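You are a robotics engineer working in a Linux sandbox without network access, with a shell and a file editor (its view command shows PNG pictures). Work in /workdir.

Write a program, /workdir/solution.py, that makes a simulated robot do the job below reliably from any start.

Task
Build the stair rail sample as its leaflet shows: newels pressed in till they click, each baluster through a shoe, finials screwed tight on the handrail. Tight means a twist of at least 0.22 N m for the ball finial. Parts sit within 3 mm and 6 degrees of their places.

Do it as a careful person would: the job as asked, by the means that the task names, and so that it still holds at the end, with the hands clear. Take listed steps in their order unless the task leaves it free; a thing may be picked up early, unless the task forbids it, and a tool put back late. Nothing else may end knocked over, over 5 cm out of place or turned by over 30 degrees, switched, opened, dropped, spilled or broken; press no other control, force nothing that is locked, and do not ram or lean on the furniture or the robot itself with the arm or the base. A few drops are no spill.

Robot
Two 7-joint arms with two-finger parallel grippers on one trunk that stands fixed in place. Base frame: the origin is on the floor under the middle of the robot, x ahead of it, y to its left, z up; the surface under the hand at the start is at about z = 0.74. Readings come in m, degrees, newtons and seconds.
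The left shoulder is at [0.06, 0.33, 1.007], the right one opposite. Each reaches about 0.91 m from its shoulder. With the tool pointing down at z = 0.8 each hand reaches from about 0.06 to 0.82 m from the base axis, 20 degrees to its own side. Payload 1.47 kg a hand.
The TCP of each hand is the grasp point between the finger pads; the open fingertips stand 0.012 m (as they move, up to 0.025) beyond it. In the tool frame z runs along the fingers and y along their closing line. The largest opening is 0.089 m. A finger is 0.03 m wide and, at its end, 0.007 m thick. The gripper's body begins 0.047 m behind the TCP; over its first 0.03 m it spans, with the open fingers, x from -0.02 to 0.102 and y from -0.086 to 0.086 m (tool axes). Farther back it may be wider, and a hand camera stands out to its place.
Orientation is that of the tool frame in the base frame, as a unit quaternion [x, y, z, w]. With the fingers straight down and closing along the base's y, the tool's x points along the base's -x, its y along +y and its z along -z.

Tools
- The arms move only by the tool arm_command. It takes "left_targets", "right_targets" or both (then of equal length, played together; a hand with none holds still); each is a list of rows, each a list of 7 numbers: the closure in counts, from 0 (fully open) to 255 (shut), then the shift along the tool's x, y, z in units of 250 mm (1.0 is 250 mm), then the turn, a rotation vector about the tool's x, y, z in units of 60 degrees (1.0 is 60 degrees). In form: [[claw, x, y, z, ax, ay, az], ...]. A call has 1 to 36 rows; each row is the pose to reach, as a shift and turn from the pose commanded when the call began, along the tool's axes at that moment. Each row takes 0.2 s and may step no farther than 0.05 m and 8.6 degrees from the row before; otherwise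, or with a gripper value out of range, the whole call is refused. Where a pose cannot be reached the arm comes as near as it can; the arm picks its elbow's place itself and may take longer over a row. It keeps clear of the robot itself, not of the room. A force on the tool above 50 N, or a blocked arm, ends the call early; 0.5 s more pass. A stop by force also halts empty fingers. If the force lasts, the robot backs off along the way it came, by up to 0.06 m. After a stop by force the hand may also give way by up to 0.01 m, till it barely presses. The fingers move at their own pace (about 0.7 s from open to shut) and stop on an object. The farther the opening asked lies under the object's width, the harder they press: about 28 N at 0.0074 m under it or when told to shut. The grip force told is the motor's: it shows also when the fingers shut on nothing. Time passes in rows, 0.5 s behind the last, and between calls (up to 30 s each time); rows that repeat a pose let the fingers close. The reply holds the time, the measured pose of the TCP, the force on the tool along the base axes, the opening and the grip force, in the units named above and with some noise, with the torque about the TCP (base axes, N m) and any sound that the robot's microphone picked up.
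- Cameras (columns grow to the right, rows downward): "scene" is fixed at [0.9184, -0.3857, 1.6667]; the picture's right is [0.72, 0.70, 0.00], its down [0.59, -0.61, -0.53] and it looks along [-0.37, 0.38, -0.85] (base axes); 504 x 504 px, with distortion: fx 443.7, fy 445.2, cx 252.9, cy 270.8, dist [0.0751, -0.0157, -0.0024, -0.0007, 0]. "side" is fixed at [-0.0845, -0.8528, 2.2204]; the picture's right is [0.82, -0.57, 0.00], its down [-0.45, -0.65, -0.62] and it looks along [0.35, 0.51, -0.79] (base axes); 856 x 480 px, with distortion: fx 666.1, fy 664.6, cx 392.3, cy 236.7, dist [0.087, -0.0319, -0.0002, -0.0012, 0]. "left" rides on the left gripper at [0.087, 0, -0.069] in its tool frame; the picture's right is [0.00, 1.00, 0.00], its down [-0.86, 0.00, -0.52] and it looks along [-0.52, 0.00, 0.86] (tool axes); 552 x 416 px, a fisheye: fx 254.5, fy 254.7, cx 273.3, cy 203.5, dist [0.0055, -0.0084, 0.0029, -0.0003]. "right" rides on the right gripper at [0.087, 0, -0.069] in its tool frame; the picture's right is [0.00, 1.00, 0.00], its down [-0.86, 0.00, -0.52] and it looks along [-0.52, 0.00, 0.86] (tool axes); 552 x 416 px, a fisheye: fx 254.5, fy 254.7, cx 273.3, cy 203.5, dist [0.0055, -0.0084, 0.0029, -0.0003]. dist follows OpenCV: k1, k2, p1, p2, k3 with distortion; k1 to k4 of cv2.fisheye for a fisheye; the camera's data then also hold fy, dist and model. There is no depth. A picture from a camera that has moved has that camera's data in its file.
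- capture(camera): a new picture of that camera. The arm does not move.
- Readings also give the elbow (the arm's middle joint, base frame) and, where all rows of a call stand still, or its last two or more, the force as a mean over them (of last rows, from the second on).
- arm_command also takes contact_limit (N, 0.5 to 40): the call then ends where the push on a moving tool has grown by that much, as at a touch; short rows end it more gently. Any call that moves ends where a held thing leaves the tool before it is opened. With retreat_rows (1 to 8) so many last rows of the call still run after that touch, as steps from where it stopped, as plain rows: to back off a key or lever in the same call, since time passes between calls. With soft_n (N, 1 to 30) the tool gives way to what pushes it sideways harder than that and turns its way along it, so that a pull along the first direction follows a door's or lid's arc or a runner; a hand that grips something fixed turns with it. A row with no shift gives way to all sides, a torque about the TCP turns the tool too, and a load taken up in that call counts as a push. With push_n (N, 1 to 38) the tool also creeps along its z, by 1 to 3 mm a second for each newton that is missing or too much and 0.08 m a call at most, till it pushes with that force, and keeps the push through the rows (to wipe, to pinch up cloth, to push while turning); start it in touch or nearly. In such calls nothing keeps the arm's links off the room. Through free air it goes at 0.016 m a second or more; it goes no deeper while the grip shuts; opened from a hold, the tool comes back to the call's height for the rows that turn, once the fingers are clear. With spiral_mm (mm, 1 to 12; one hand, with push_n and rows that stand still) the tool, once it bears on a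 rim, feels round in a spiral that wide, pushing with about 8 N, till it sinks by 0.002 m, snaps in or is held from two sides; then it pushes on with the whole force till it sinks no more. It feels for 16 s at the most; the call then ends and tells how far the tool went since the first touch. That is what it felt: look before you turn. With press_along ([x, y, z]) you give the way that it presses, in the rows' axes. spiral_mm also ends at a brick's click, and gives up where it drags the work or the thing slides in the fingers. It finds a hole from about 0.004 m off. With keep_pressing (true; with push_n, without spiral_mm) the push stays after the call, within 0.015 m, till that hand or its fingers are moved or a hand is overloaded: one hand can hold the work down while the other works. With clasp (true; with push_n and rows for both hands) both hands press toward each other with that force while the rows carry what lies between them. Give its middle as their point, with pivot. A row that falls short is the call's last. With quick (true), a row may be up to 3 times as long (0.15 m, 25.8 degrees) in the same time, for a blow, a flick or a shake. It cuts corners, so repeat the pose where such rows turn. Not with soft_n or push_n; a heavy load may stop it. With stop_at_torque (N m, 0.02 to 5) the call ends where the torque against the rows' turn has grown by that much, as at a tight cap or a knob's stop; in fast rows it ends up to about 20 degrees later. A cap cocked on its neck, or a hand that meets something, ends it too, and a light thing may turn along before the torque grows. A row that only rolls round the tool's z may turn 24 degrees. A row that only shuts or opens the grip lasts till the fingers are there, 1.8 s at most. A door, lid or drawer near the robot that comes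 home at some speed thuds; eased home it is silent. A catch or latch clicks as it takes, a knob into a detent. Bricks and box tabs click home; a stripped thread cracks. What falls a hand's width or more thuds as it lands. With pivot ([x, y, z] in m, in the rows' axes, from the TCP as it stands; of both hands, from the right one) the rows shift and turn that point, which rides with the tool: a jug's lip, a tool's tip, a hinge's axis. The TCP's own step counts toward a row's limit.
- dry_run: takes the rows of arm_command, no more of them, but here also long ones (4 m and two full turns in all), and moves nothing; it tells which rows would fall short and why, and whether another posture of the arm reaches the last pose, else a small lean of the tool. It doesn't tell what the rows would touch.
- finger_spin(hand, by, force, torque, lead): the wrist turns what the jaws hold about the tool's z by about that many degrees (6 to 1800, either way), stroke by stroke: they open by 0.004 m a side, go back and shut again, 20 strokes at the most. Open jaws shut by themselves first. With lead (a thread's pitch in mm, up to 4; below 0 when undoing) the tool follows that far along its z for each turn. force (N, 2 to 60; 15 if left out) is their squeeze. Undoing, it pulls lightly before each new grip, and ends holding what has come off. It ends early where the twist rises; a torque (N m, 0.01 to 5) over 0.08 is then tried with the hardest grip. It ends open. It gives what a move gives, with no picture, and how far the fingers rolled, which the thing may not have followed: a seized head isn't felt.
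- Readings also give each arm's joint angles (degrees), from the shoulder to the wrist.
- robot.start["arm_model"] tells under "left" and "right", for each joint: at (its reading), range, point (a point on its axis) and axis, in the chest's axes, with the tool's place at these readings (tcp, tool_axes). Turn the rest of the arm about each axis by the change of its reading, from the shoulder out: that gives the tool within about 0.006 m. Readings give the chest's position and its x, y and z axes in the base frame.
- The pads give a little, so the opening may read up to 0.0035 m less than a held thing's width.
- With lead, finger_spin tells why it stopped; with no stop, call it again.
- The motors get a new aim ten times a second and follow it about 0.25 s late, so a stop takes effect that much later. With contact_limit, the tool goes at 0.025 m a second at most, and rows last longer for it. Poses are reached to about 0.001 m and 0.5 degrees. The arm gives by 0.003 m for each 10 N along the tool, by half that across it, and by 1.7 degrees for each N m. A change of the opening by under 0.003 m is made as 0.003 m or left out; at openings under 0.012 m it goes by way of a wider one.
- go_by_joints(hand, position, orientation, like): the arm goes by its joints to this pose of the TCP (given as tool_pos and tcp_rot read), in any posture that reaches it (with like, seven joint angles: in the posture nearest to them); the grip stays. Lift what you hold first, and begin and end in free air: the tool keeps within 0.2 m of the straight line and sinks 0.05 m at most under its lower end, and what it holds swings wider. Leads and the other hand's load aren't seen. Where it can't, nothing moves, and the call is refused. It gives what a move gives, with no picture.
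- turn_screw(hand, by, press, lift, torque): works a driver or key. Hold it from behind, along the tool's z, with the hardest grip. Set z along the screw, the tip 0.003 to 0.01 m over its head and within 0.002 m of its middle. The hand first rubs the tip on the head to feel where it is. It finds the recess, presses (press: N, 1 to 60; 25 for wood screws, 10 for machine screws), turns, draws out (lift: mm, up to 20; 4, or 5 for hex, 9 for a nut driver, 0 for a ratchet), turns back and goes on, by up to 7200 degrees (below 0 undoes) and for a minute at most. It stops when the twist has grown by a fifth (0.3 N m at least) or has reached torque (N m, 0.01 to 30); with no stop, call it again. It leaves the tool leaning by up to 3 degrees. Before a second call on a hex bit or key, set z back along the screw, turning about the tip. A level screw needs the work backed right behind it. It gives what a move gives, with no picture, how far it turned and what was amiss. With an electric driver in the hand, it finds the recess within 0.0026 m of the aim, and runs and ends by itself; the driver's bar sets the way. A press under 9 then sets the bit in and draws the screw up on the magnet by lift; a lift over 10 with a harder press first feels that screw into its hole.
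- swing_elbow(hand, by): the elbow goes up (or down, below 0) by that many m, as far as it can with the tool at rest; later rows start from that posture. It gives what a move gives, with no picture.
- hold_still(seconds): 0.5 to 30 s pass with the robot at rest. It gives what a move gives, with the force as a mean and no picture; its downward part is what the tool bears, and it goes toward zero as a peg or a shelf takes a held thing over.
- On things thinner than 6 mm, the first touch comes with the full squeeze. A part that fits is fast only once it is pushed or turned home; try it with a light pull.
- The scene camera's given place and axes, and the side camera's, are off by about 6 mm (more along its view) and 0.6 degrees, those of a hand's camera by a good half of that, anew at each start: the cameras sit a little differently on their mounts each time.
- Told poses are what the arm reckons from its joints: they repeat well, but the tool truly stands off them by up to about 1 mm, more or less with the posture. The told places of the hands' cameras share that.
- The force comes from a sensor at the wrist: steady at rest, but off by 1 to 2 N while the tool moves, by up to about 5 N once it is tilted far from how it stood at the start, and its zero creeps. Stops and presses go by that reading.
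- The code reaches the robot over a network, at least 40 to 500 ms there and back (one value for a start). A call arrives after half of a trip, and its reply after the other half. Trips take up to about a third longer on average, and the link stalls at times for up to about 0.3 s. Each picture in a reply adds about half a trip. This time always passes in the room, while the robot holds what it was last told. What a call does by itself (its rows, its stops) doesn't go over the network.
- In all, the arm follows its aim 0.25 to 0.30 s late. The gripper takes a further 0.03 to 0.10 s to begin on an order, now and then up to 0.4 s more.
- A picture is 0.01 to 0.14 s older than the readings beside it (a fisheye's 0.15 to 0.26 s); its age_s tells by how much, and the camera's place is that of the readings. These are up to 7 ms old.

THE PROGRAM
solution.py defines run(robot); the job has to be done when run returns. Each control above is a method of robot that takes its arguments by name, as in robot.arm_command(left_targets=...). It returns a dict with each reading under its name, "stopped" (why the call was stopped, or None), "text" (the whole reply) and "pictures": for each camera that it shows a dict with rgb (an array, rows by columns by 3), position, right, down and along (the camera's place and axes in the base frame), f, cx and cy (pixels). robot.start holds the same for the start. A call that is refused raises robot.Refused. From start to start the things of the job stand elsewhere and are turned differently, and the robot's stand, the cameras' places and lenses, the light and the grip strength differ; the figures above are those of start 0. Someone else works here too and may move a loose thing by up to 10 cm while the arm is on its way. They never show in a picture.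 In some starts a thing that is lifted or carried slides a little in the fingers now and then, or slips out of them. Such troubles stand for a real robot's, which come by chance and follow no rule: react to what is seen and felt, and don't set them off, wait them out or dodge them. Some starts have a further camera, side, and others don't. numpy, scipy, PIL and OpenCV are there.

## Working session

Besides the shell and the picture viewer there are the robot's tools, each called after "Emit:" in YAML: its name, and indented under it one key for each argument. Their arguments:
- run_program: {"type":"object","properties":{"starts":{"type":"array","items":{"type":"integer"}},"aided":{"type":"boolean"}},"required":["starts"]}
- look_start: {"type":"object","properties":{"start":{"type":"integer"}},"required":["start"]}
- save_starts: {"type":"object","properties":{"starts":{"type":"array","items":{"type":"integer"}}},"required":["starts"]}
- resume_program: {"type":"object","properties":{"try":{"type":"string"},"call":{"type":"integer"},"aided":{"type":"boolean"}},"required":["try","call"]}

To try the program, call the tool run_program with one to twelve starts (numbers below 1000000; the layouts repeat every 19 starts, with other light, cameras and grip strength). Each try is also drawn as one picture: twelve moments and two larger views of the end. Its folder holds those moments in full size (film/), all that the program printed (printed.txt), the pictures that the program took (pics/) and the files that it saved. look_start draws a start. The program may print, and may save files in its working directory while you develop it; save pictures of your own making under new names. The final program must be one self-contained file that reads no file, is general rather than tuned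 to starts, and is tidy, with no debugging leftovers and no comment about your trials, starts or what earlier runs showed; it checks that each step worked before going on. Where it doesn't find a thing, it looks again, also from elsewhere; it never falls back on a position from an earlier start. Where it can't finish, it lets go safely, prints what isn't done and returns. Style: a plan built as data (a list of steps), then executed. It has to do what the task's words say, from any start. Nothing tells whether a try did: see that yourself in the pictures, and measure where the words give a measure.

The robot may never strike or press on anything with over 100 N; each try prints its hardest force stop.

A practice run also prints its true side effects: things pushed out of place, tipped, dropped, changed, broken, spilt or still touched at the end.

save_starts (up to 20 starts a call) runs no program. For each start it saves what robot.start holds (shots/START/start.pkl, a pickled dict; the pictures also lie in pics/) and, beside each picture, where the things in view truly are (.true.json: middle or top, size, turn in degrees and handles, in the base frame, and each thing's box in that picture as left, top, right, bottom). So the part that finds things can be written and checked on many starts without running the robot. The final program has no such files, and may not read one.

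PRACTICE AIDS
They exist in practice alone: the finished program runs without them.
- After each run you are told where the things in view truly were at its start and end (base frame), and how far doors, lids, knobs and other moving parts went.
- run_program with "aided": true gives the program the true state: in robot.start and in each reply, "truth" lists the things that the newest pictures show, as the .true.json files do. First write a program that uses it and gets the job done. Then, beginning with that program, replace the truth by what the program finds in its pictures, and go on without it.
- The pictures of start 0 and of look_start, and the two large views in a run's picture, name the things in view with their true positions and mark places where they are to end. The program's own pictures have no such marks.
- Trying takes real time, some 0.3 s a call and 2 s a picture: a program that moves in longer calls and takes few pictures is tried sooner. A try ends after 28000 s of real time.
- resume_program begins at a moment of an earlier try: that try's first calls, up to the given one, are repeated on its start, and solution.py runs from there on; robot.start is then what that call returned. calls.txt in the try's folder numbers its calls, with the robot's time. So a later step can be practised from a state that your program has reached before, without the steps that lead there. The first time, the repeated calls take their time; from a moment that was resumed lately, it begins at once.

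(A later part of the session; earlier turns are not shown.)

```bash
cd /workdir && cat src/70_work.py
```

```text
# ---------------------------------------------------------------- the work

SURVEY = [(0.60, 0.36, 20), (0.66, 0.28, 90), (0.45, 0.30, 90), (0.58, 0.10, 180),
          (0.62, 0.42, 180), (0.66, 0.35, 270), (0.55, 0.12, 270), (0.45, 0.42, 270)]
# Steps across and along the fingers' closing line at which a part that catches is tried again.
PECKS = sorted(itertools.product(range(-4, 5), range(-2, 3)), key=lambda peck: peck[0] ** 2 + 2.5 * peck[1] ** 2)[1:31]
PECKS += [(way * steps, 0) for steps in range(5, 10) for way in (1, -1)]
# With a smaller share of its edges borne out in a close view, a thing counts as gone.
LEAST_SHARE = defaultdict(lambda: 0.18, {BASE: 0.35, SHOE_RAIL: 0.45, HANDRAIL: 0.45, SHOE: 0.25,
                                         TWISTED: 0.1, KNUCKLE: 0.1})


def level_axes(tool):
    """Axes across the fingers' closing line, along it and upward."""
    across = unit(np.cross(tool[:3, 1], UP))
    return np.c_[across, np.cross(UP, across), UP]


class Workshop(Layout):
    """The two hands at work on the things on the table."""

    def __init__(self, robot):
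        super().__init__([Hand(robot, name) for name in HANDS])
        self.mishaps = (Trouble, robot.Refused)

    def other(self, hand):
        return self.hands[hand is self.hands[0]]

    # ------------------------------------------------------------ getting about

    def room_for(self, hand):
        return room_of(self.without(hand.held), self.other(hand).boxes())

    def stop_at(self, hand, tools, margin=0.012):
        """The first of the tool poses that is within reach and clear of things, with a posture for it, or None."""
        room = self.room_for(hand)
        for tool, joints, strain in zip(tools, *hand.chain.postures(np.array(tools))):
            if np.isfinite(strain) and hand.clearance(joints[None], hand.opening, room) > margin:
                return Stop(tool, joints)
        return None

    def travel(self, hand, stop):
        hand.travel(stop, self.room_for(hand))

    def park(self, hand):
        tool = tool_pose((0.30, 0.5 * hand.side, 1.1), 180)
        if distance(hand.tool, tool) > 0.02:
            self.travel(hand, Stop(tool, hand.chain.postures(tool[None])[0][0]))

    # ------------------------------------------------------------ looking

    def look_round(self, hand):
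        """Views of the hand's half of the table, from other spots each time; the first ones calibrate its camera."""
        self.park(self.other(hand))
        views = []
        for x, y, yaw in SURVEY:
            aside = self.rng.uniform(-1, 1, 3) * (0.03, 0.05, 20) * (hand.colour is not None)
            x, y, yaw = np.array([x, y * hand.side, yaw * hand.side]) + aside
            tools = [tool_pose((x - back, y, z), yaw) for z in (1.04, 1.09) for back in (0, 0.04)]
            stop = self.stop_at(hand, tools, 0.02)
            if stop:
                self.travel(hand, stop)
                hand.open_to(WIDEST)
                views.append(hand.look())
        if hand.colour is None:
            hand.colour = np.median([view.table_colour() for view in views], 0)
            for view in views:
                view.balance(hand.colour)
            hand.mount = calibrate(views)
        return views

    def look_at(self, hand, spots, yaw):
        """A view from above of each spot that the hand can get over; yaw is the turn of the tool it likes best."""
        stances = list(itertools.product((0.07, 0.12, 0.19, 0.26), (0, 25, -25), (0, 180, 90, 270)))
        views = []
        for spot in spots:
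            stop = self.stop_at(hand, [tool_pose(spot, yaw + spin, tilt) @ shift(z=-height)
                                       for height, tilt, spin in stances])
            if stop:
                self.travel(hand, stop)
                views.append(hand.look())
        return views

    def look_aside(self, hand):
        """A view from a little beside where the hand is, or None; there a baluster's foot stands out from its shoe."""
        start = hand.aim
        for aside in (start @ shift(y=0.034), start @ shift(y=-0.034)):
            path = hand.chain.follow(hand.joints, line(start, aside))
            if path is not None and hand.clearance(path, hand.opening, self.room_for(hand), hand.load) > 0.008:
                hand.move(aside)
                view = hand.look()
                hand.move(start)
                return view
        return None

    def look_everywhere(self):
        return [view for hand in self.hands for view in self.look_round(hand)]

    def search_for(self, lost=None):
        """Looks round, and seeks anew the lost part and whatever else is not clearly where it was."""
        views, doubtful = self.look_everywhere(), []
        for share, base in Search(views).candidates("base", BASE, [])[:1] if lost and lost.shape is BASE else []:
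            if share > CONVINCING:
                lost.faint = distance(base.pose, lost.pose) < 0.004
                self.set_pose(lost, base.pose)
        for shoe in self.bare_shoes():
            pose, share, edges = self.refit(shoe, clearest(views, shoe.middle, 6), on_table(4, 8))
            if edges > 60 and (share < 0.25 or distance(pose, shoe.pose) > 0.004 or angle_between(pose, shoe.pose) > 8):
                shoe.pose, shoe.seat = pose, None
        for part in self.without(*self.named("base")):
            if part.seat is None or part is lost:
                pose, share, edges = self.refit(part, clearest(views, part.middle, 6), on_table(1.5, 1), search=False)
                if edges > 60 and (share < 0.5 or part is lost):
                    doubtful.append((share + 0.15, part))
                elif part.seat is None:
                    part.pose = pose
        self.parts = self.without(*(part for _, part in doubtful))
        find_kit(views, self.parts, True, doubtful)
        for rail in self.loose_for(TOP[0], self.parts):
            rail.pose = right_side_up(rail.pose, views)

    def refit(self, part, views, free, pivot=None, search=True, sunk=0.0):
        """The part's pose as the views show it, the share of its edges that they bear out, and how many they show."""
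        others = self.without(part)
        pose = fit(part.shape, shift(z=-sunk) @ part.pose, views, free, others, pivot, search)
        return pose, *support(part.shape, pose, views, others)

    def locate(self, part, views, free, search=True, check=True):
        """Corrects the pose of a part as far as the views show it; with check, it has to be there."""
        pose, share, edges = self.refit(part, views, free, search=search)
        if edges < 25:
            return
        if share >= LEAST_SHARE[part.shape] or not check:
            self.set_pose(part, pose)
        elif not part.faint:
            part.faint = True
            raise Lost(part)

    def measure_grip(self, hand, view):
        """Notices whether the held part has slid in the fingers.

        Of two readings, unslid and slid, one is believed; returns the step that makes up for the other one.
        """
        part, is_bar = hand.held, hand.held.shape in (TWISTED, KNUCKLE)
        view = is_bar and self.look_aside(hand) or view
        part.pose, axes, pivot = view.tool @ hand.grip, view.tool[:3, :3], carry(view.tool, (0, 0, 0.01))
        close, share, _ = self.refit(part, [view], freedom((0.7, 0.3, 0.7), (0, 0.5, 0), axes), pivot, search=False)
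        hangs_by_pin = is_bar and hand.has_slid
        free = freedom((4, 0.3, 4), (3, 3, 0) if hangs_by_pin else (0, 5, 0), axes)
        slid = [self.refit(part, [view], free, pivot, sunk=sunk) for sunk in ((0.025,) if hangs_by_pin else (0, 0.012))]
        far, better, _ = max(slid, key=lambda reading: reading[1] - 3 * distance(reading[0], close))
        close = part.pose if is_bar else close
        believed, other = (far, close) if better > share + 0.1 else (close, far)
        hand.grip = inverse(view.tool) @ believed
        part.pose = hand.tool @ hand.grip
        return (believed - other)[:2, 3]

    def measure_seat(self, place, seat, views):
        """Where the part has to go: the seat, shifted as the parts that receive it stand off theirs."""
        self.locate(self.base, views, on_table(2.5, 0.7))
        pose = self.base.pose @ seat
        hosts = [part for part in self.parts if part.seat is not None and part.name.endswith(place.host)
                 and abs(part.place.x - place.x) <= place.span]
        for host in hosts:
            self.locate(host, views, on_table(1, np.degrees(MM / max(host.shape.boxes[1][0, 0], 0.03))), check=False)
        if hosts:
            nominal = np.array([self.seat_of(host.place)[:2, 3] for host in hosts])
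            found = np.array([host.pose[:3, 3] for host in hosts])
            along = found[-1] - found[0] if len(hosts) > 1 else hosts[0].pose[:3, 0]
            yaw = (np.degrees(np.arctan2(*(along @ pose[:3, :3])[1::-1])) + 45) % 90 - 45
            pose = shift(*found.mean(0)[:2]) @ turn("z", yaw) @ shift(*-nominal.mean(0)) @ pose
        return pose

    def inspect(self, part, views):
        """Makes sure that a part that was just built in is there, and that a shoe, which nothing guides, sits true."""
        seat = part.pose
        self.locate(part, views, on_table(2.5, 5) if part.shape is SHOE else on_table(1, 1))
        if part.shape is not SHOE:
            self.set_pose(part, seat)
        elif distance(part.pose, seat) > 0.0025 or angle_between(part.pose, seat) > 4:
            part.seat = None
            raise Trouble("the shoe stands off its hole")

    # ------------------------------------------------------------ taking and leaving

    def take(self, hand, part, visit):
        grasp = inverse(visit.pose) @ visit.tool
        hand.open_to(visit.opening)
        ends = [carry(part.pose, part.shape.middle + (x * MM, 0, 0)) for x in HANDLING[part.shape].ends]
        views = self.look_at(hand, ends, yaw_of(visit.tool))
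        self.travel(hand, visit.outside)
        self.locate(part, views + [hand.look()], on_table(2.5, 2.5, 0.6, part.leaning))
        tool, unladen = part.pose @ grasp, hand.torque
        hand.way_out = [tool @ inverse(visit.tool) @ visit.outside.tool]
        hand.move(hand.way_out[0])
        if not hand.move(tool, 0.004, contact_limit=8):
            raise Lost(part)
        try:
            self.pinch(hand, part, visit)
        except Lost:
            hand.open_to(visit.opening)
            raise
        part.seat, part.leaning = None, False
        hand.hold(part, visit._replace(pose=part.pose))
        hand.way_out = [visit.raised.tool @ inverse(visit.tool) @ tool]
        hand.back_out()
        if hand.has_slid:
            hand.move(tool, 0.004, contact_limit=4)
            self.let_go(hand, visit)
            raise Lost(part, "slid in the fingers")
        if part.shape is HANDRAIL and np.linalg.norm(hand.torque - unladen) > 0.16:
            raise Lost(part, "is not held at its middle")

    def pinch(self, hand, part, visit):
        """Shuts the fingers on the part, and sees that they have it and where it has come to lie."""
        hand.open_to(0)
        if not -0.004 < hand.opening - visit.width < (0.015 if visit.askew else 0.002):
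            raise Lost(part)
        part.pose = part.pose @ turn("z", visit.askew)
        view, across = hand.look(), 5 if visit.askew else 0.7
        free = freedom((across, 1.5, 0.5 + part.leaning), (0, 2 * part.leaning, 2 * bool(visit.askew)),
                       level_axes(hand.tool))
        self.locate(part, [view], free, search=bool(visit.askew), check=not visit.askew)
        if part.shape is SHOE_RAIL and self.is_shifted(part, view):
            raise Lost(part)

    def is_shifted(self, rail, view):
        """Whether a rail whose ends are out of sight fits the view better with its holes shifted lengthwise."""
        others, free = self.without(rail), freedom((5, 0, 0), (0, 0, 0), rail.pose[:3, :3])
        poses = [fit(rail.shape, rail.pose @ shift(x * MM), [view], free, others) for x in range(-96, 97, 12)]
        shifted = [pose for pose in poses if distance(pose, rail.pose) > 0.005]
        return max(support(rail.shape, pose, [view], others)[0] for pose in shifted) \
            > support(rail.shape, rail.pose, [view], others)[0] + 0.04

    def lower(self, hand, pose, hint):
        """Lowers the held part to the pose and tells whether it got there.

        Where the part catches, it feels for the way on: first by the hint, then in small steps all round.
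        """
        handling, goal = HANDLING[hand.held.shape], pose @ inverse(hand.grip)
        hand.way_out = [shift(z=hand.aim[2, 3] - goal[2, 3]) @ goal]
        hand.move(hand.way_out[0], 0.005)
        pecks = handling.play * np.array(PECKS) @ level_axes(goal)[:2, :2].T
        spot, least = np.zeros(2), np.inf
        while True:
            hand.move(shift(*spot, -0.004) @ goal, 0.002, contact_limit=handling.touch)
            left = hand.tool[2, 3] - goal[2, 3]
            if left < least - 0.003:
                first = hint if np.isinf(least) else np.zeros(2)
                least, spots = left, [first] * int(np.linalg.norm(first - spot) > 0.0008) + list(spot + pecks)
            if left < handling.home or not spots:
                return left < handling.home
            spot = spots.pop(0)
            hand.play([shift(z=0.0025) @ hand.aim, shift(*spot, left + 0.0025) @ goal])

    def let_go(self, hand, visit):
        hand.held, hand.way_out = None, [hand.aim @ inverse(visit.tool) @ visit.outside.tool]
        hand.open_to(visit.opening)
        hand.back_out()

    def put_down(self, hand, visit):
        part = hand.held
        self.travel(hand, visit.raised)
        self.lower(hand, visit.pose, self.measure_grip(hand, hand.look()))
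        self.let_go(hand, visit)
        part.pose = righted(part.shape, visit.pose)

    def drag(self, part):
        """Draws a low part a little way into the open, the fingertips on its top, in its bore or astride its ball."""
        top, step = carry(part.pose, part.shape.corners)[:, 2].max(), shift(*self.roomiest_step(part))
        hand, room, down = self.hands[int(part.middle[1] < 0)], room_of(self.without(part)), shift(z=-0.028)
        spot, opening = (carry(part.pose, BALL), 0.014) if part.shape is FINIAL else (part.middle, 0)
        tools = [tool_pose((*spot[:2], top + finger_tip(opening) + 0.02), yaw) for yaw in range(0, 360, 15)]
        tools = [tool for tool in tools if (not opening or abs(tool[:3, 1] @ unit(step[:3, 3])) > 0.85)
                 and np.min(hand_gaps(down @ np.array([tool, step @ tool]), opening, room)) > 0.002]
        self.park(self.other(hand))
        hand.open_to(opening)
        stop = tools and top < TABLE + 0.07 and self.stop_at(hand, tools)
        if stop:
            self.travel(hand, stop)
            hand.way_out = [step @ stop.tool]
            is_on_top = not hand.move(down @ hand.aim, 0.003, contact_limit=4)
            hand.move(step @ hand.aim, 0.003, **{"push_n" if is_on_top else "contact_limit": 18})
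            hand.aim = hand.tool
            hand.back_out()

    def centre(self, hand, rest):
        """Gives way to the stud's sideways push on the held finial, which would flick it off as the fingers open."""
        for _ in range(4):
            hand.move(shift(*(hand.force - rest)[:2] / 3000, 0.001) @ hand.aim)
            hand.move(shift(z=-0.005) @ hand.aim, 0.001, contact_limit=4)
            if np.linalg.norm((hand.force - rest)[:2]) < 1:
                return

    def screw(self, hand, rest):
        """Spins the finial in the hand down its stud and tells whether it is tight; one that binds early is undone."""
        self.centre(hand, rest)
        turned = 0
        for _ in range(8):
            reply = hand.robot.finger_spin(hand=hand.name, by=1800, torque=0.3, lead=1.25)
            hand.note(reply)
            turned += reply["fingers rolled"]
            if "torque" in str(hand.stopped):
                if turned > 1440:
                    return True
                hand.note(hand.robot.finger_spin(hand=hand.name, by=-turned - 180, lead=-1.25))
                turned = 0
        return False

    # ------------------------------------------------------------ the steps

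    def survey(self, _):
        find_kit(self.look_everywhere(), self.parts)
        if len(self.parts) < KIT_SIZE:
            self.search_for()
        if not self.named("base"):
            raise Trouble("the base is not to be seen")
        self.mark_ground()

    def lay_ready(self, place, is_due=False):
        """Rearranges things till a part can be brought straight to the place; returns that move, or None."""
        for _ in range(8):
            move, is_direct = self.next_move(place)
            if is_direct:
                move.part.place = place
                return move
            if not move:
                break
            self.park(self.other(move.arm))
            self.take(move.arm, move.part, move.take)
            self.put_down(move.arm, move.leave)
        for part in self.loose_for(place, self.parts)[:1]:
            if is_due or self.is_hemmed_in(part):
                self.drag(part)
                raise Lost(part, "cannot be brought to its place as it lay")
        return None

    def build_in(self, place):
        if self.built_at(place):
            return
        move = self.lay_ready(place, is_due=True)
        if not move:
            raise Trouble(f"no {place.name} is to be seen")
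        part, hand, slide = move.part, move.arm, HANDLING[move.part.shape].slide
        seat = shift(z=-slide) @ inverse(self.base.pose) @ move.leave.pose
        self.park(self.other(hand))
        before = self.look_at(hand, [carry(self.base.pose, (x * MM, 0, z * MM)) for x, z in place.looks],
                              yaw_of(move.leave.tool))
        pose = self.measure_seat(place, seat, before) if before else None
        self.take(hand, part, move.take)
        self.travel(hand, move.leave.raised)
        view, rest = hand.look(), hand.force
        hint = self.measure_grip(hand, view)
        pose = pose if before else self.measure_seat(place, seat, [view])
        if not self.lower(hand, shift(z=slide) @ pose, hint):
            raise Lost(part, "does not go in")
        is_fast = part.shape is not FINIAL or self.screw(hand, rest)
        strayed = np.linalg.norm((hand.tool - move.leave.tool)[:2, 3])
        self.let_go(hand, move.leave)
        part.seat, part.pose = inverse(self.base.pose) @ pose, pose
        if not is_fast:
            raise Stuck("the finial does not get tight")
        self.inspect(part, [hand.look()])
        if strayed > 0.008:
            raise Lost(part, "may have missed its place")

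    def press(self, place):
        """Presses a newel, with the fingertips on both sides of its stud, harder and harder till it clicks."""
        newel = self.built_at(place)
        tools = newel.pose @ np.array([tool_pose((0, 0, 0.27), yaw) for yaw in range(0, 360, 45)])
        strain, hand, above = min(((strain, hand, Stop(tool, joints)) for hand in self.hands
                                   for tool, joints, strain in zip(tools, *hand.chain.postures(tools))),
                                  key=lambda item: item[0] + distance(item[1].tool, item[2].tool))
        if np.isinf(strain):
            raise Stuck(f"the {newel.name} is out of reach")
        self.park(self.other(hand))
        hand.open_to(0.014)
        self.travel(hand, above)
        self.locate(newel, [hand.look()], on_table(1, 1), check=False)
        hand.way_out = [shift(*newel.pose[:3, 3] + (0, 0, 0.27) - above.tool[:3, 3]) @ above.tool]
        on_top = shift(z=finger_tip(0.014) - 0.09) @ hand.way_out[0]
        hand.move(hand.way_out[0])
        rest = hand.force
        if not hand.move(shift(z=0.008) @ on_top, 0.004, contact_limit=6):
            raise Trouble(f"the fingers do not get past the stud of the {newel.name}")
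        hand.move(shift(z=-0.003) @ on_top, 0.002, contact_limit=5)
        for _ in range(10):
            push = hand.force - rest
            if "snap" in hand.text or push[2] > 46:
                break
            hand.move(shift(*push[:2] / 4000, -np.clip((48 - push[2]) / 3000, 0.002, 0.008)) @ hand.aim, 0.001)
        clicked = "snap" in hand.text
        hand.back_out()
        if not clicked:
            raise Trouble(f"the {newel.name} did not click")

    # ------------------------------------------------------------ the plan

    def clear_hands(self):
        """Gets the hands out of tight places; what they hold goes back to where it came from."""
        for hand in self.hands:
            hand.back_out()
            if hand.held:
                self.put_down(hand, hand.origin)
            elif hand.clearance(hand.joints[None], hand.opening, self.room_for(hand)) < 0.004:
                hand.move(shift(z=0.04) @ hand.aim @ shift(z=-0.02), 0.005, contact_limit=6)

    def work_through(self, plan):
        """Carries out the steps in their order and returns those that are not done."""
        done, failures, trouble = [], Counter(), None
        while len(done) < len(plan):
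            step = next(step for step in plan if step not in done)
            try:
                if trouble:
                    self.clear_hands()
                    self.search_for(getattr(trouble, "part", None))
                    done = [step for step in done
                            if step.action in ("survey", "lay_ready") or self.built_at(step.place)]
                    trouble = None
                else:
                    getattr(self, step.action)(step.place)
                    done.append(step)
            except self.mishaps as new:
                print(f"Trouble at {step}: {new}")
                trouble = new
                failures[step] += 1
                if failures[step] > getattr(new, "retries", 2):
                    break
        return [step for step in plan if step not in done]

    def set_down_here(self, hand):
        """Lowers what the hand holds straight down till it bears on something, and lets go of it there."""
        drop = carry(hand.held.pose, hand.held.shape.corners)[:, 2].min() - TABLE
        hand.way_out = [hand.aim]
        hand.move(shift(z=-drop) @ hand.aim, 0.004, contact_limit=4)
        hand.held = None
        hand.open_to(hand.origin.opening)

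    def stand_clear(self):
        """Empties and parks the hands; what cannot be taken back to where it came from is set down on the spot."""
        for attempt in range(4):
            try:
                for hand in self.hands:
                    if hand.held and attempt > 1:
                        self.set_down_here(hand)
                self.clear_hands()
                for hand in self.hands:
                    self.park(hand)
                return
            except self.mishaps as trouble:
                print(f"Trouble in clearing the hands: {trouble}")


class Step(namedtuple("Step", "action place")):
    def __str__(self):
        where = f" {self.place.name} at {self.place.x} mm" if self.place else ""
        return self.action.replace("_", " ") + where


# The leaflet's order. Before the balusters wall the table off, the later parts are laid ready.
PLAN = [Step("survey", None),
        *[Step("build_in", place) for place in RAIL + SHOES],
        *[Step("lay_ready", place) for place in FINIALS + TOP + SKIRTS + NEWELS],
        *[Step("build_in", place) for place in BALUSTERS],
        *[Step(action, place) for place in NEWELS for action in ("build_in", "press")],
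        *[Step("build_in", place) for place in SKIRTS + TOP + FINIALS]]


def run(robot):
    shop = Workshop(robot)
    try:
        undone = shop.work_through(PLAN)
    finally:
        shop.stand_clear()
    print("Not done: " + "; ".join(map(str, undone)) if undone else "The stair rail sample is built.")
```

```bash
cd /workdir && cat src/00_head.py src/60_hand.py src/65_layout.py
```

```text
"""Builds the stair rail sample with two arms and the cameras on their hands.

The hands survey the table, calibrate their cameras on it and fit edge models to the parts. The plan
is a list of steps; each step looks again, moves one part along a checked path and verifies the result.
Lengths are in metres (part drawings in millimetres), angles in degrees, poses are 4 x 4 matrices.
"""
import itertools
from collections import Counter, defaultdict, namedtuple

import cv2
import numpy as np
from scipy.optimize import least_squares
from scipy.sparse.csgraph import dijkstra
from scipy.spatial.transform import Rotation

MM = 0.001
TABLE = 0.74
HANDS = ("left", "right")


# ---------------------------------------------------------------- geometry

def unit(v):
    v = np.asarray(v, float)
    return v / (np.linalg.norm(v, axis=-1, keepdims=True) + 1e-12)


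def frame(axes=np.eye(3), origin=(0, 0, 0)):
    pose = np.eye(4)
    pose[:3, :3], pose[:3, 3] = axes, origin
    return pose


def shift(x=0.0, y=0.0, z=0.0):
    return frame(origin=(x, y, z))


def turn(axis, degrees):
    return frame(Rotation.from_euler(axis, degrees, degrees=True).as_matrix())


def inverse(pose):
    return frame(pose[:3, :3].T, -pose[:3, :3].T @ pose[:3, 3])


def carry(pose, points):
    return np.asarray(points) @ pose[:3, :3].T + pose[:3, 3]


def squared(axes):
    """The rotation matrix nearest to a rounded one."""
    u, _, vt = np.linalg.svd(np.asarray(axes, float))
    return u @ vt


def nudged(pose, twist, pivot):
    """The pose after a shift twist[:3] and a turn twist[3:] (radians) about the pivot."""
    axes = Rotation.from_rotvec(twist[3:]).as_matrix()
    return frame(axes, pivot + twist[:3] - axes @ pivot) @ pose


def angle_between(a, b):
    """Degrees of turn from one pose to another."""
    cosine = (np.sum(a[:3, :3] * b[:3, :3]) - 1) / 2
    return float(np.degrees(np.arccos(np.clip(cosine, -1, 1))))


def distance(a, b):
    return float(np.linalg.norm(a[:3, 3] - b[:3, 3]))


def yaw_of(tool):
    """The turn of a tool's closing line about the vertical, as tool_pose takes it."""
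    return float(np.degrees(np.arctan2(-tool[0, 1], tool[1, 1])))


def tool_pose(position, yaw, tilt=0.0):
    """A tool that points down, turned by yaw and leaning by tilt (above 0: camera on top)."""
    return shift(*position) @ turn("z", yaw) @ turn("y", 180 + tilt)


def box_table(rows):
    """Boxes given in millimetres as (x0, x1, y0, y1, z0, z1), as (poses, half sizes)."""
    spans = np.array(rows, float).reshape(-1, 3, 2) * MM
    return np.array([shift(*middle) for middle in spans.mean(2)]), np.abs(np.diff(spans)[..., 0]) / 2


def placed(pose, boxes):
    return pose @ boxes[0], boxes[1]


def joined(tables):
    return tuple(np.concatenate(column) for column in zip(*tables))


def within(points, room):
    """The points in the frame of each box of the room, as (axis, point, box)."""
    axes = room[0][:, :3, :3].transpose(2, 1, 0)
    return points @ axes - np.sum(axes * room[0][:, :3, 3].T, 1, keepdims=True)


def point_gaps(points, room):
    """The distance from each point to each box of the room."""
    return np.sqrt(np.sum(np.maximum(np.abs(within(points, room)) - room[1].T[:, None], 0) ** 2, 0))


def gaps(poses, halves, room, far=0.04):
    """For boxes poses[..., k] with half sizes halves[k]: the gap to the nearest box of the room, at most far."""
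    shape, (room_poses, room_halves) = poses.shape[:-2], room
    halves = np.broadcast_to(halves, shape + (3,)).reshape(-1, 3)
    poses = poses.reshape(-1, 4, 4)
    result = np.full(len(poses), far)
    apart = within(poses[:, :3, 3], room)
    outside = np.sum(np.maximum(np.abs(apart) - room_halves.T[:, None], 0) ** 2, 0)
    mine, theirs = np.nonzero(outside < (np.linalg.norm(halves, axis=1)[:, None] + far) ** 2)
    t, a, b = apart[:, mine, theirs].T, room_halves[theirs], halves[mine]
    axes = room_poses[theirs, :3, :3].transpose(0, 2, 1) @ poses[mine, :3, :3]
    size = np.abs(axes)
    gap = np.maximum((np.abs(t) - a - np.einsum("nij,nj->ni", size, b)).max(1),
                     (np.abs(np.einsum("ni,nij->nj", t, axes)) - b - np.einsum("ni,nij->nj", a, size)).max(1))
    i, j = [1, 2, 0], [2, 0, 1]
    across = np.abs(t[:, j, None] * axes[:, i] - t[:, i, None] * axes[:, j]) - a[:, i, None] * size[:, j] \
        - a[:, j, None] * size[:, i] - b[:, None, i] * size[:, :, j] - b[:, None, j] * size[:, :, i]
    length = np.sqrt(np.maximum(1 - axes ** 2, 1e-9))
    np.minimum.at(result, mine, np.maximum(gap, np.where(length > 0.05, across / length, -1).max((1, 2))))
    return result.reshape(shape)


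# ---------------------------------------------------------------- moving the hands

class Trouble(Exception):
    """Something did not go as planned; a fresh look and another try may mend it."""
    part, retries = None, 5


class Stuck(Trouble):
    """Trouble that another try would not mend."""
    retries = 0


class Lost(Trouble):
    """A part is not where it was believed to be."""

    def __init__(self, part, how="is not where it was"):
        super().__init__(f"the {part.name} {how}")
        self.part = part


WIDEST = 0.0889
CAMERA = shift(0.08665, 0, -0.0693) @ turn("z", 90) @ turn("x", -31.13)


class Hand(Arm):
    """An arm at work: sends its moves, keeps its readings and takes its pictures.

    tool is the measured pose and aim the commanded one, both as its camera reckons them. way_out lists
    the poses through which the hand can leave a tight place.
    """

    def __init__(self, robot, name):
        super().__init__(name, robot.start)
        self.robot, self.side = robot, 1 if name == "left" else -1
        self.mount, self.colour, self.offset = np.eye(4), None, np.zeros(3)
        self.claw, self.way_out = 0, []
        self.held, self.grip, self.origin, self.pinched = None, None, None, 0.0
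        self.note(robot.start)

    def note(self, reply, way=None):
        """Takes in a reply; way is the (start, end) of the commanded move, where the aim is known to follow it."""
        def reading(key):
            return reply[f"{self.name}_{key}"]
        self.tool = frame(Rotation.from_quat(reading("tcp_rot")).as_matrix(), reading("tool_pos") + self.offset)
        self.joints, self.opening = np.radians(reading("joint angles")), reading("grip_width")
        self.force, self.torque = np.array(reading("force")), np.array(reading("wrist_torque"))
        self.stopped, self.text = reply.get("stopped"), reply.get("text", "")
        if way is None:
            self.aim = self.tool
        else:
            self.aim = min(line(*way, 0.0002), key=lambda pose: distance(pose, self.tool)) if self.stopped else way[1]
        if self.held:
            part, self.held.pose = self.held, self.tool @ self.grip
            if self.opening < self.origin.width / 2 or "left the tool" in str(self.stopped):
                self.held, part.pose = None, self.origin.pose
                raise Lost(part, "slipped out of the fingers")

    def hold(self, part, origin):
        """Notes that the part is in the fingers, and the visit at which it was taken."""
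        self.held, self.grip, self.origin = part, inverse(self.tool) @ part.pose, origin
        self.pinched = min(self.opening, origin.width)

    @property
    def has_slid(self):
        """Whether the fingers have closed on a thinner piece of what they hold."""
        return self.opening < self.pinched - 0.002

    def play(self, poses, **options):
        """Runs through the poses, a row each, and tells whether it came to the end."""
        for first in range(0, len(poses), 36):
            some = np.array(poses[first:first + 36])
            steps = inverse(self.aim) @ some
            rows = np.c_[np.full(len(steps), self.claw), steps[:, :3, 3] / 0.25,
                         Rotation.from_matrix(steps[:, :3, :3]).as_rotvec(degrees=True) / 60]
            reply = self.robot.arm_command(**{self.name + "_targets": rows.tolist()}, **options)
            self.note(reply, (self.aim, some[-1]))
            if self.stopped:
                return False
        return True

    def move(self, pose, step=0.015, **options):
        return self.play(line(self.aim, pose, step), **options)

    def open_to(self, opening):
        claw = int(np.clip(round(255 * (1 - opening / WIDEST)), 0, 255))
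        if claw != self.claw:
            self.claw = claw
            self.play([self.aim])

    def wait(self, seconds=0.5):
        self.note(self.robot.hold_still(seconds=seconds), (self.aim, self.aim))

    def back_out(self):
        while self.way_out:
            self.move(self.way_out.pop(0), 0.01)

    def go(self, tool, joints, halvings=5):
        """One leg in joint space, halved where it bows far out or the robot refuses it; a short one goes in rows."""
        way = np.linspace(self.joints, joints, 11)
        tools = self.chain.forward(way)[0]
        places = tools[:, :3, 3]
        bowed = np.linalg.norm(places - np.linspace(*places[[0, -1]], 11), axis=1).max() > 0.16 \
            or places[:, 2].min() < places[[0, -1], 2].min() - 0.035
        if bowed or not self._go_by_joints(tool, joints):
            if halvings:
                self.go(tools[5], way[5], halvings - 1)
                self.go(tool, joints, halvings - 1)
            else:
                self.move(tool)
        if self.stopped or distance(self.tool, tool) > 0.008:
            self.aim = self.tool
            raise Trouble(f"the {self.name} hand did not get through: {self.stopped}")

    def _go_by_joints(self, tool, joints):
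        try:
            reply = self.robot.go_by_joints(
                hand=self.name, position=(tool[:3, 3] - self.offset).tolist(),
                orientation=Rotation.from_matrix(tool[:3, :3]).as_quat().tolist(), like=np.degrees(joints).tolist())
        except self.robot.Refused:
            return False
        self.note(reply, None if reply["stopped"] else (tool, tool))
        return True

    @property
    def load(self):
        """The boxes of what the hand holds, in its own frame, or None."""
        return self.held and placed(self.grip, self.held.shape.boxes)

    def travel(self, stop, room):
        tries = (self.route(self.joints, stop.joints, self.opening, room, self.load, margin)
                 for margin in (0.02, 0.02, 0.015, 0.01))
        corners = next((corners for corners in tries if corners is not None), None)
        if corners is None:
            raise Trouble(f"no clear way for the {self.name} hand")
        for joints in corners[1:-1]:
            self.go(self.chain.forward(joints)[0][0], joints)
        self.go(*stop)

    def look(self):
        self.wait()
        picture = self.robot.capture(camera=self.name)["pictures"][self.name]
        seen = told_pose(picture) @ inverse(CAMERA)
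        change = seen[:3, 3] - self.tool[:3, 3]
        self.offset, self.aim, self.tool = self.offset + change, shift(*change) @ self.aim, seen
        if self.held:
            self.held.pose = self.tool @ self.grip
        return View(picture, self.tool, self.opening, self.mount, self.colour)

# ---------------------------------------------------------------- choosing moves

# Where a part belongs on the base (mm). It goes onto the hosts within span of it; looks are spots (x, z) of the
# base that have to be seen beforehand, as the laden hand's camera misses them.
Place = namedtuple("Place", "name x z host span looks", defaults=("nothing", 0, ()))
RAIL = [Place("shoe rail", 0, 32)]
SHOES = [Place("shoe", x, 48, "shoe rail", 102) for x in BALUSTER_HOLES]
BALUSTERS = [Place(kind + " baluster", x, 8, "shoe rail", 102)
             for kind, x in zip(("twisted", "knuckle", "knuckle", "twisted"), BALUSTER_HOLES)]
NEWELS = [Place(kind + " newel", x, 10, looks=((x, 32),)) for kind, x in zip(("white", "oak"), NEWEL_HOLES)]
SKIRTS = [Place(kind + " skirt", x, 32, "newel") for kind, x in zip(("white", "oak"), NEWEL_HOLES)]
TOP = [Place("handrail", 0, 190, "newel", 170, tuple((x, 200) for x in NEWEL_HOLES))]
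FINIALS = [Place("finial", x, 230, "handrail", 170) for x in NEWEL_HOLES]
PLACES = RAIL + SHOES + BALUSTERS + NEWELS + SKIRTS + TOP + FINIALS


class Layout:
    """The things on the table, and the moves by which a part gets to its place.

    slack is by how much the fingers may come closer to other things than they like, in taking a part.
    stopovers are the poses by way of which a part was meant to go on.
    """

    def __init__(self, hands):
        self.hands, self.parts, self.ground, self.rng = hands, [], None, np.random.default_rng(0)
        self.slack, self.stopovers = 0.0, defaultdict(list)

    @property
    def base(self):
        return self.named("base")[0]

    def named(self, name):
        return [part for part in self.parts if part.name == name]

    def without(self, *parts):
        return [part for part in self.parts if part not in parts]

    def built_at(self, place):
        return next((part for part in self.parts if part.place is place and part.seat is not None), None)

    def bare_shoes(self):
        """The shoes on the rail that no baluster holds yet."""
        return [self.built_at(shoe) for shoe, baluster in zip(SHOES, BALUSTERS)
                if self.built_at(shoe) and not self.built_at(baluster)]

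    def loose_for(self, place, parts):
        """The loose parts that may go to the place, those that were laid ready for it first."""
        fitting = [part for part in parts if part.name == place.name and part.seat is None]
        return [part for part in fitting if part.place is place] or [part for part in fitting if not part.place] \
            or fitting

    def seat_of(self, place):
        return self.base.pose @ shift(place.x * MM, 0, place.z * MM)

    def set_pose(self, part, pose):
        """Notes where a part is; what is built on it moves along."""
        part.pose = pose
        if part.seat is not None:
            part.seat = inverse(self.base.pose) @ pose
        for other in self.parts if part.shape is BASE else []:
            if other.seat is not None:
                other.pose = pose @ other.seat

    def mark_ground(self):
        """Notes the stretch of the table on which things may be put down."""
        corners = [carry(part.pose, part.shape.corners)[:, :2] for part in self.without(*self.named("leaflet"))]
        self.ground = cv2.convexHull(np.concatenate(corners).astype(np.float32))

    def sites(self, part, place):
        """The part's present site and its seat, among the things as they will stand when its turn comes."""
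        others = self.without(part)
        for earlier in PLACES[:PLACES.index(place)]:
            for used in [] if self.built_at(earlier) else self.loose_for(earlier, others)[:1]:
                others[others.index(used)] = Part("", used.shape, self.seat_of(earlier))
        seat = shift(z=HANDLING[part.shape].slide) @ self.seat_of(place)
        return Site(part, part.pose, others, slack=self.slack), Site(part, seat, others, is_seat=True)

    def next_move(self, place):
        """A move that brings a part to the place, else one that paves the way, else None; and whether it is direct."""
        for self.slack in (0.0, 0.002):
            direct = self.direct_move(place)
            move = direct or self.detour(place)
            if move:
                break
        return move, bool(direct)

    def direct_move(self, place):
        best = None
        for part in self.loose_for(place, self.parts):
            best = best_move(self.hands, *self.sites(part, place), best.cost if best else np.inf) or best
        return best

    def detour(self, place):
        """A move to somewhere on the table: of a part for the place, else of one that stands in its way."""
        options = self.loose_for(place, self.parts)
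        for part in options:
            move = self.relay(part, self.sites(part, place)[1])
            if move:
                return move
        for blocker in filter(None, map(self.blocker_of, options)):
            own = next(place for place in PLACES if place.name == blocker.name and not self.built_at(place))
            move = self.relay(blocker, self.sites(blocker, own)[1])
            if move:
                return move
        return None

    def open_site(self, part, others):
        """The part's present site if any hand gets at it among the others, else None."""
        sites = (Site(part, part.pose, others, askew=askew, slack=self.slack) for askew in HANDLING[part.shape].askew)
        return next((site for site in sites if site.is_open(self.hands)), None)

    def loose_beside(self, part):
        """The other parts that are not yet built in, the nearest first."""
        return sorted((other for other in self.without(part) if other.seat is None and other.shape in HANDLING),
                      key=lambda other: np.linalg.norm(other.middle[:2] - part.middle[:2]))

    def is_hemmed_in(self, part):
        """Whether the things that stay where they are keep the hands from the part."""
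        return not self.open_site(part, self.without(part, *self.loose_beside(part)))

    def blocker_of(self, part):
        """A loose part that keeps the hands from this one, or None."""
        loose = self.loose_beside(part)
        for count in range(len(loose) + 1):
            if self.open_site(part, self.without(part, *loose[:count])):
                return loose[count - 1] if count else None
        return None

    def resting_places(self, part):
        """Poses on free ground in which the part would lie still, with their gaps: planned ones, then chance ones."""
        is_upset = part.pose[2, 2] < 0.7
        rests = [rest for kind in RESTS[part.shape] for rest in kind if rest.steady and (rest.heights or is_upset)]
        room = joined(placed(other.pose, other.shape.boxes) for other in self.without(part))
        by_chance = (rests[k].at(*self.rng.uniform(*AREA.T), self.rng.uniform(0, 360))
                     for k in self.rng.integers(len(rests), size=8000))
        for pose in itertools.chain(self.stopovers[part], by_chance):
            corners = carry(pose, part.shape.corners[::3])
            if all(cv2.pointPolygonTest(self.ground, corner[:2], True) > 0.015 for corner in corners):
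                gap = gaps(*placed(pose, part.shape.boxes), room, 0.1).min()
                if gap > 0.025:
                    yield pose, gap

    def relay(self, part, there, spare=1):
        """The first of two moves that bring the part to there; with a spare move, at need the first of three."""
        here = self.open_site(part, self.without(part))
        best, below, halfway = None, np.inf, []
        for count, (pose, gap) in enumerate(itertools.islice(self.resting_places(part), 150 if here else 0)):
            cramped = 2 * np.exp(-gap / 0.025)
            second = best_move(self.hands, Site(part, pose, there.others), there, below - cramped - 1)
            if second:
                between = Site(part, pose, here.others)
                halfway.append((round(abs(pose[2, 2] - part.pose[2, 2]), 1), second.cost + cramped, count, between))
                first = best_move(self.hands, here, between, below - cramped - second.cost)
                if first:
                    best, below = first, first.cost + second.cost + cramped
            if best and count > 30:
                break
        if not best and spare and halfway:
            between = min(halfway)[-1]
            self.stopovers[part].append(between.pose)
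            return self.relay(part, between, spare - 1)
        return best

    def roomiest_step(self, part):
        """A short step along the table that takes the part away from the things beside it."""
        room = joined(placed(other.pose, other.shape.boxes) for other in self.without(part))

        def room_after(step):
            return sum(gaps(*placed(shift(*step * share) @ part.pose, part.shape.boxes), room).min()
                       for share in (0.3, 1))
        return max((carry(turn("z", yaw), (0.03, 0, 0)) for yaw in self.rng.uniform(0, 360, 50)), key=room_after)
```

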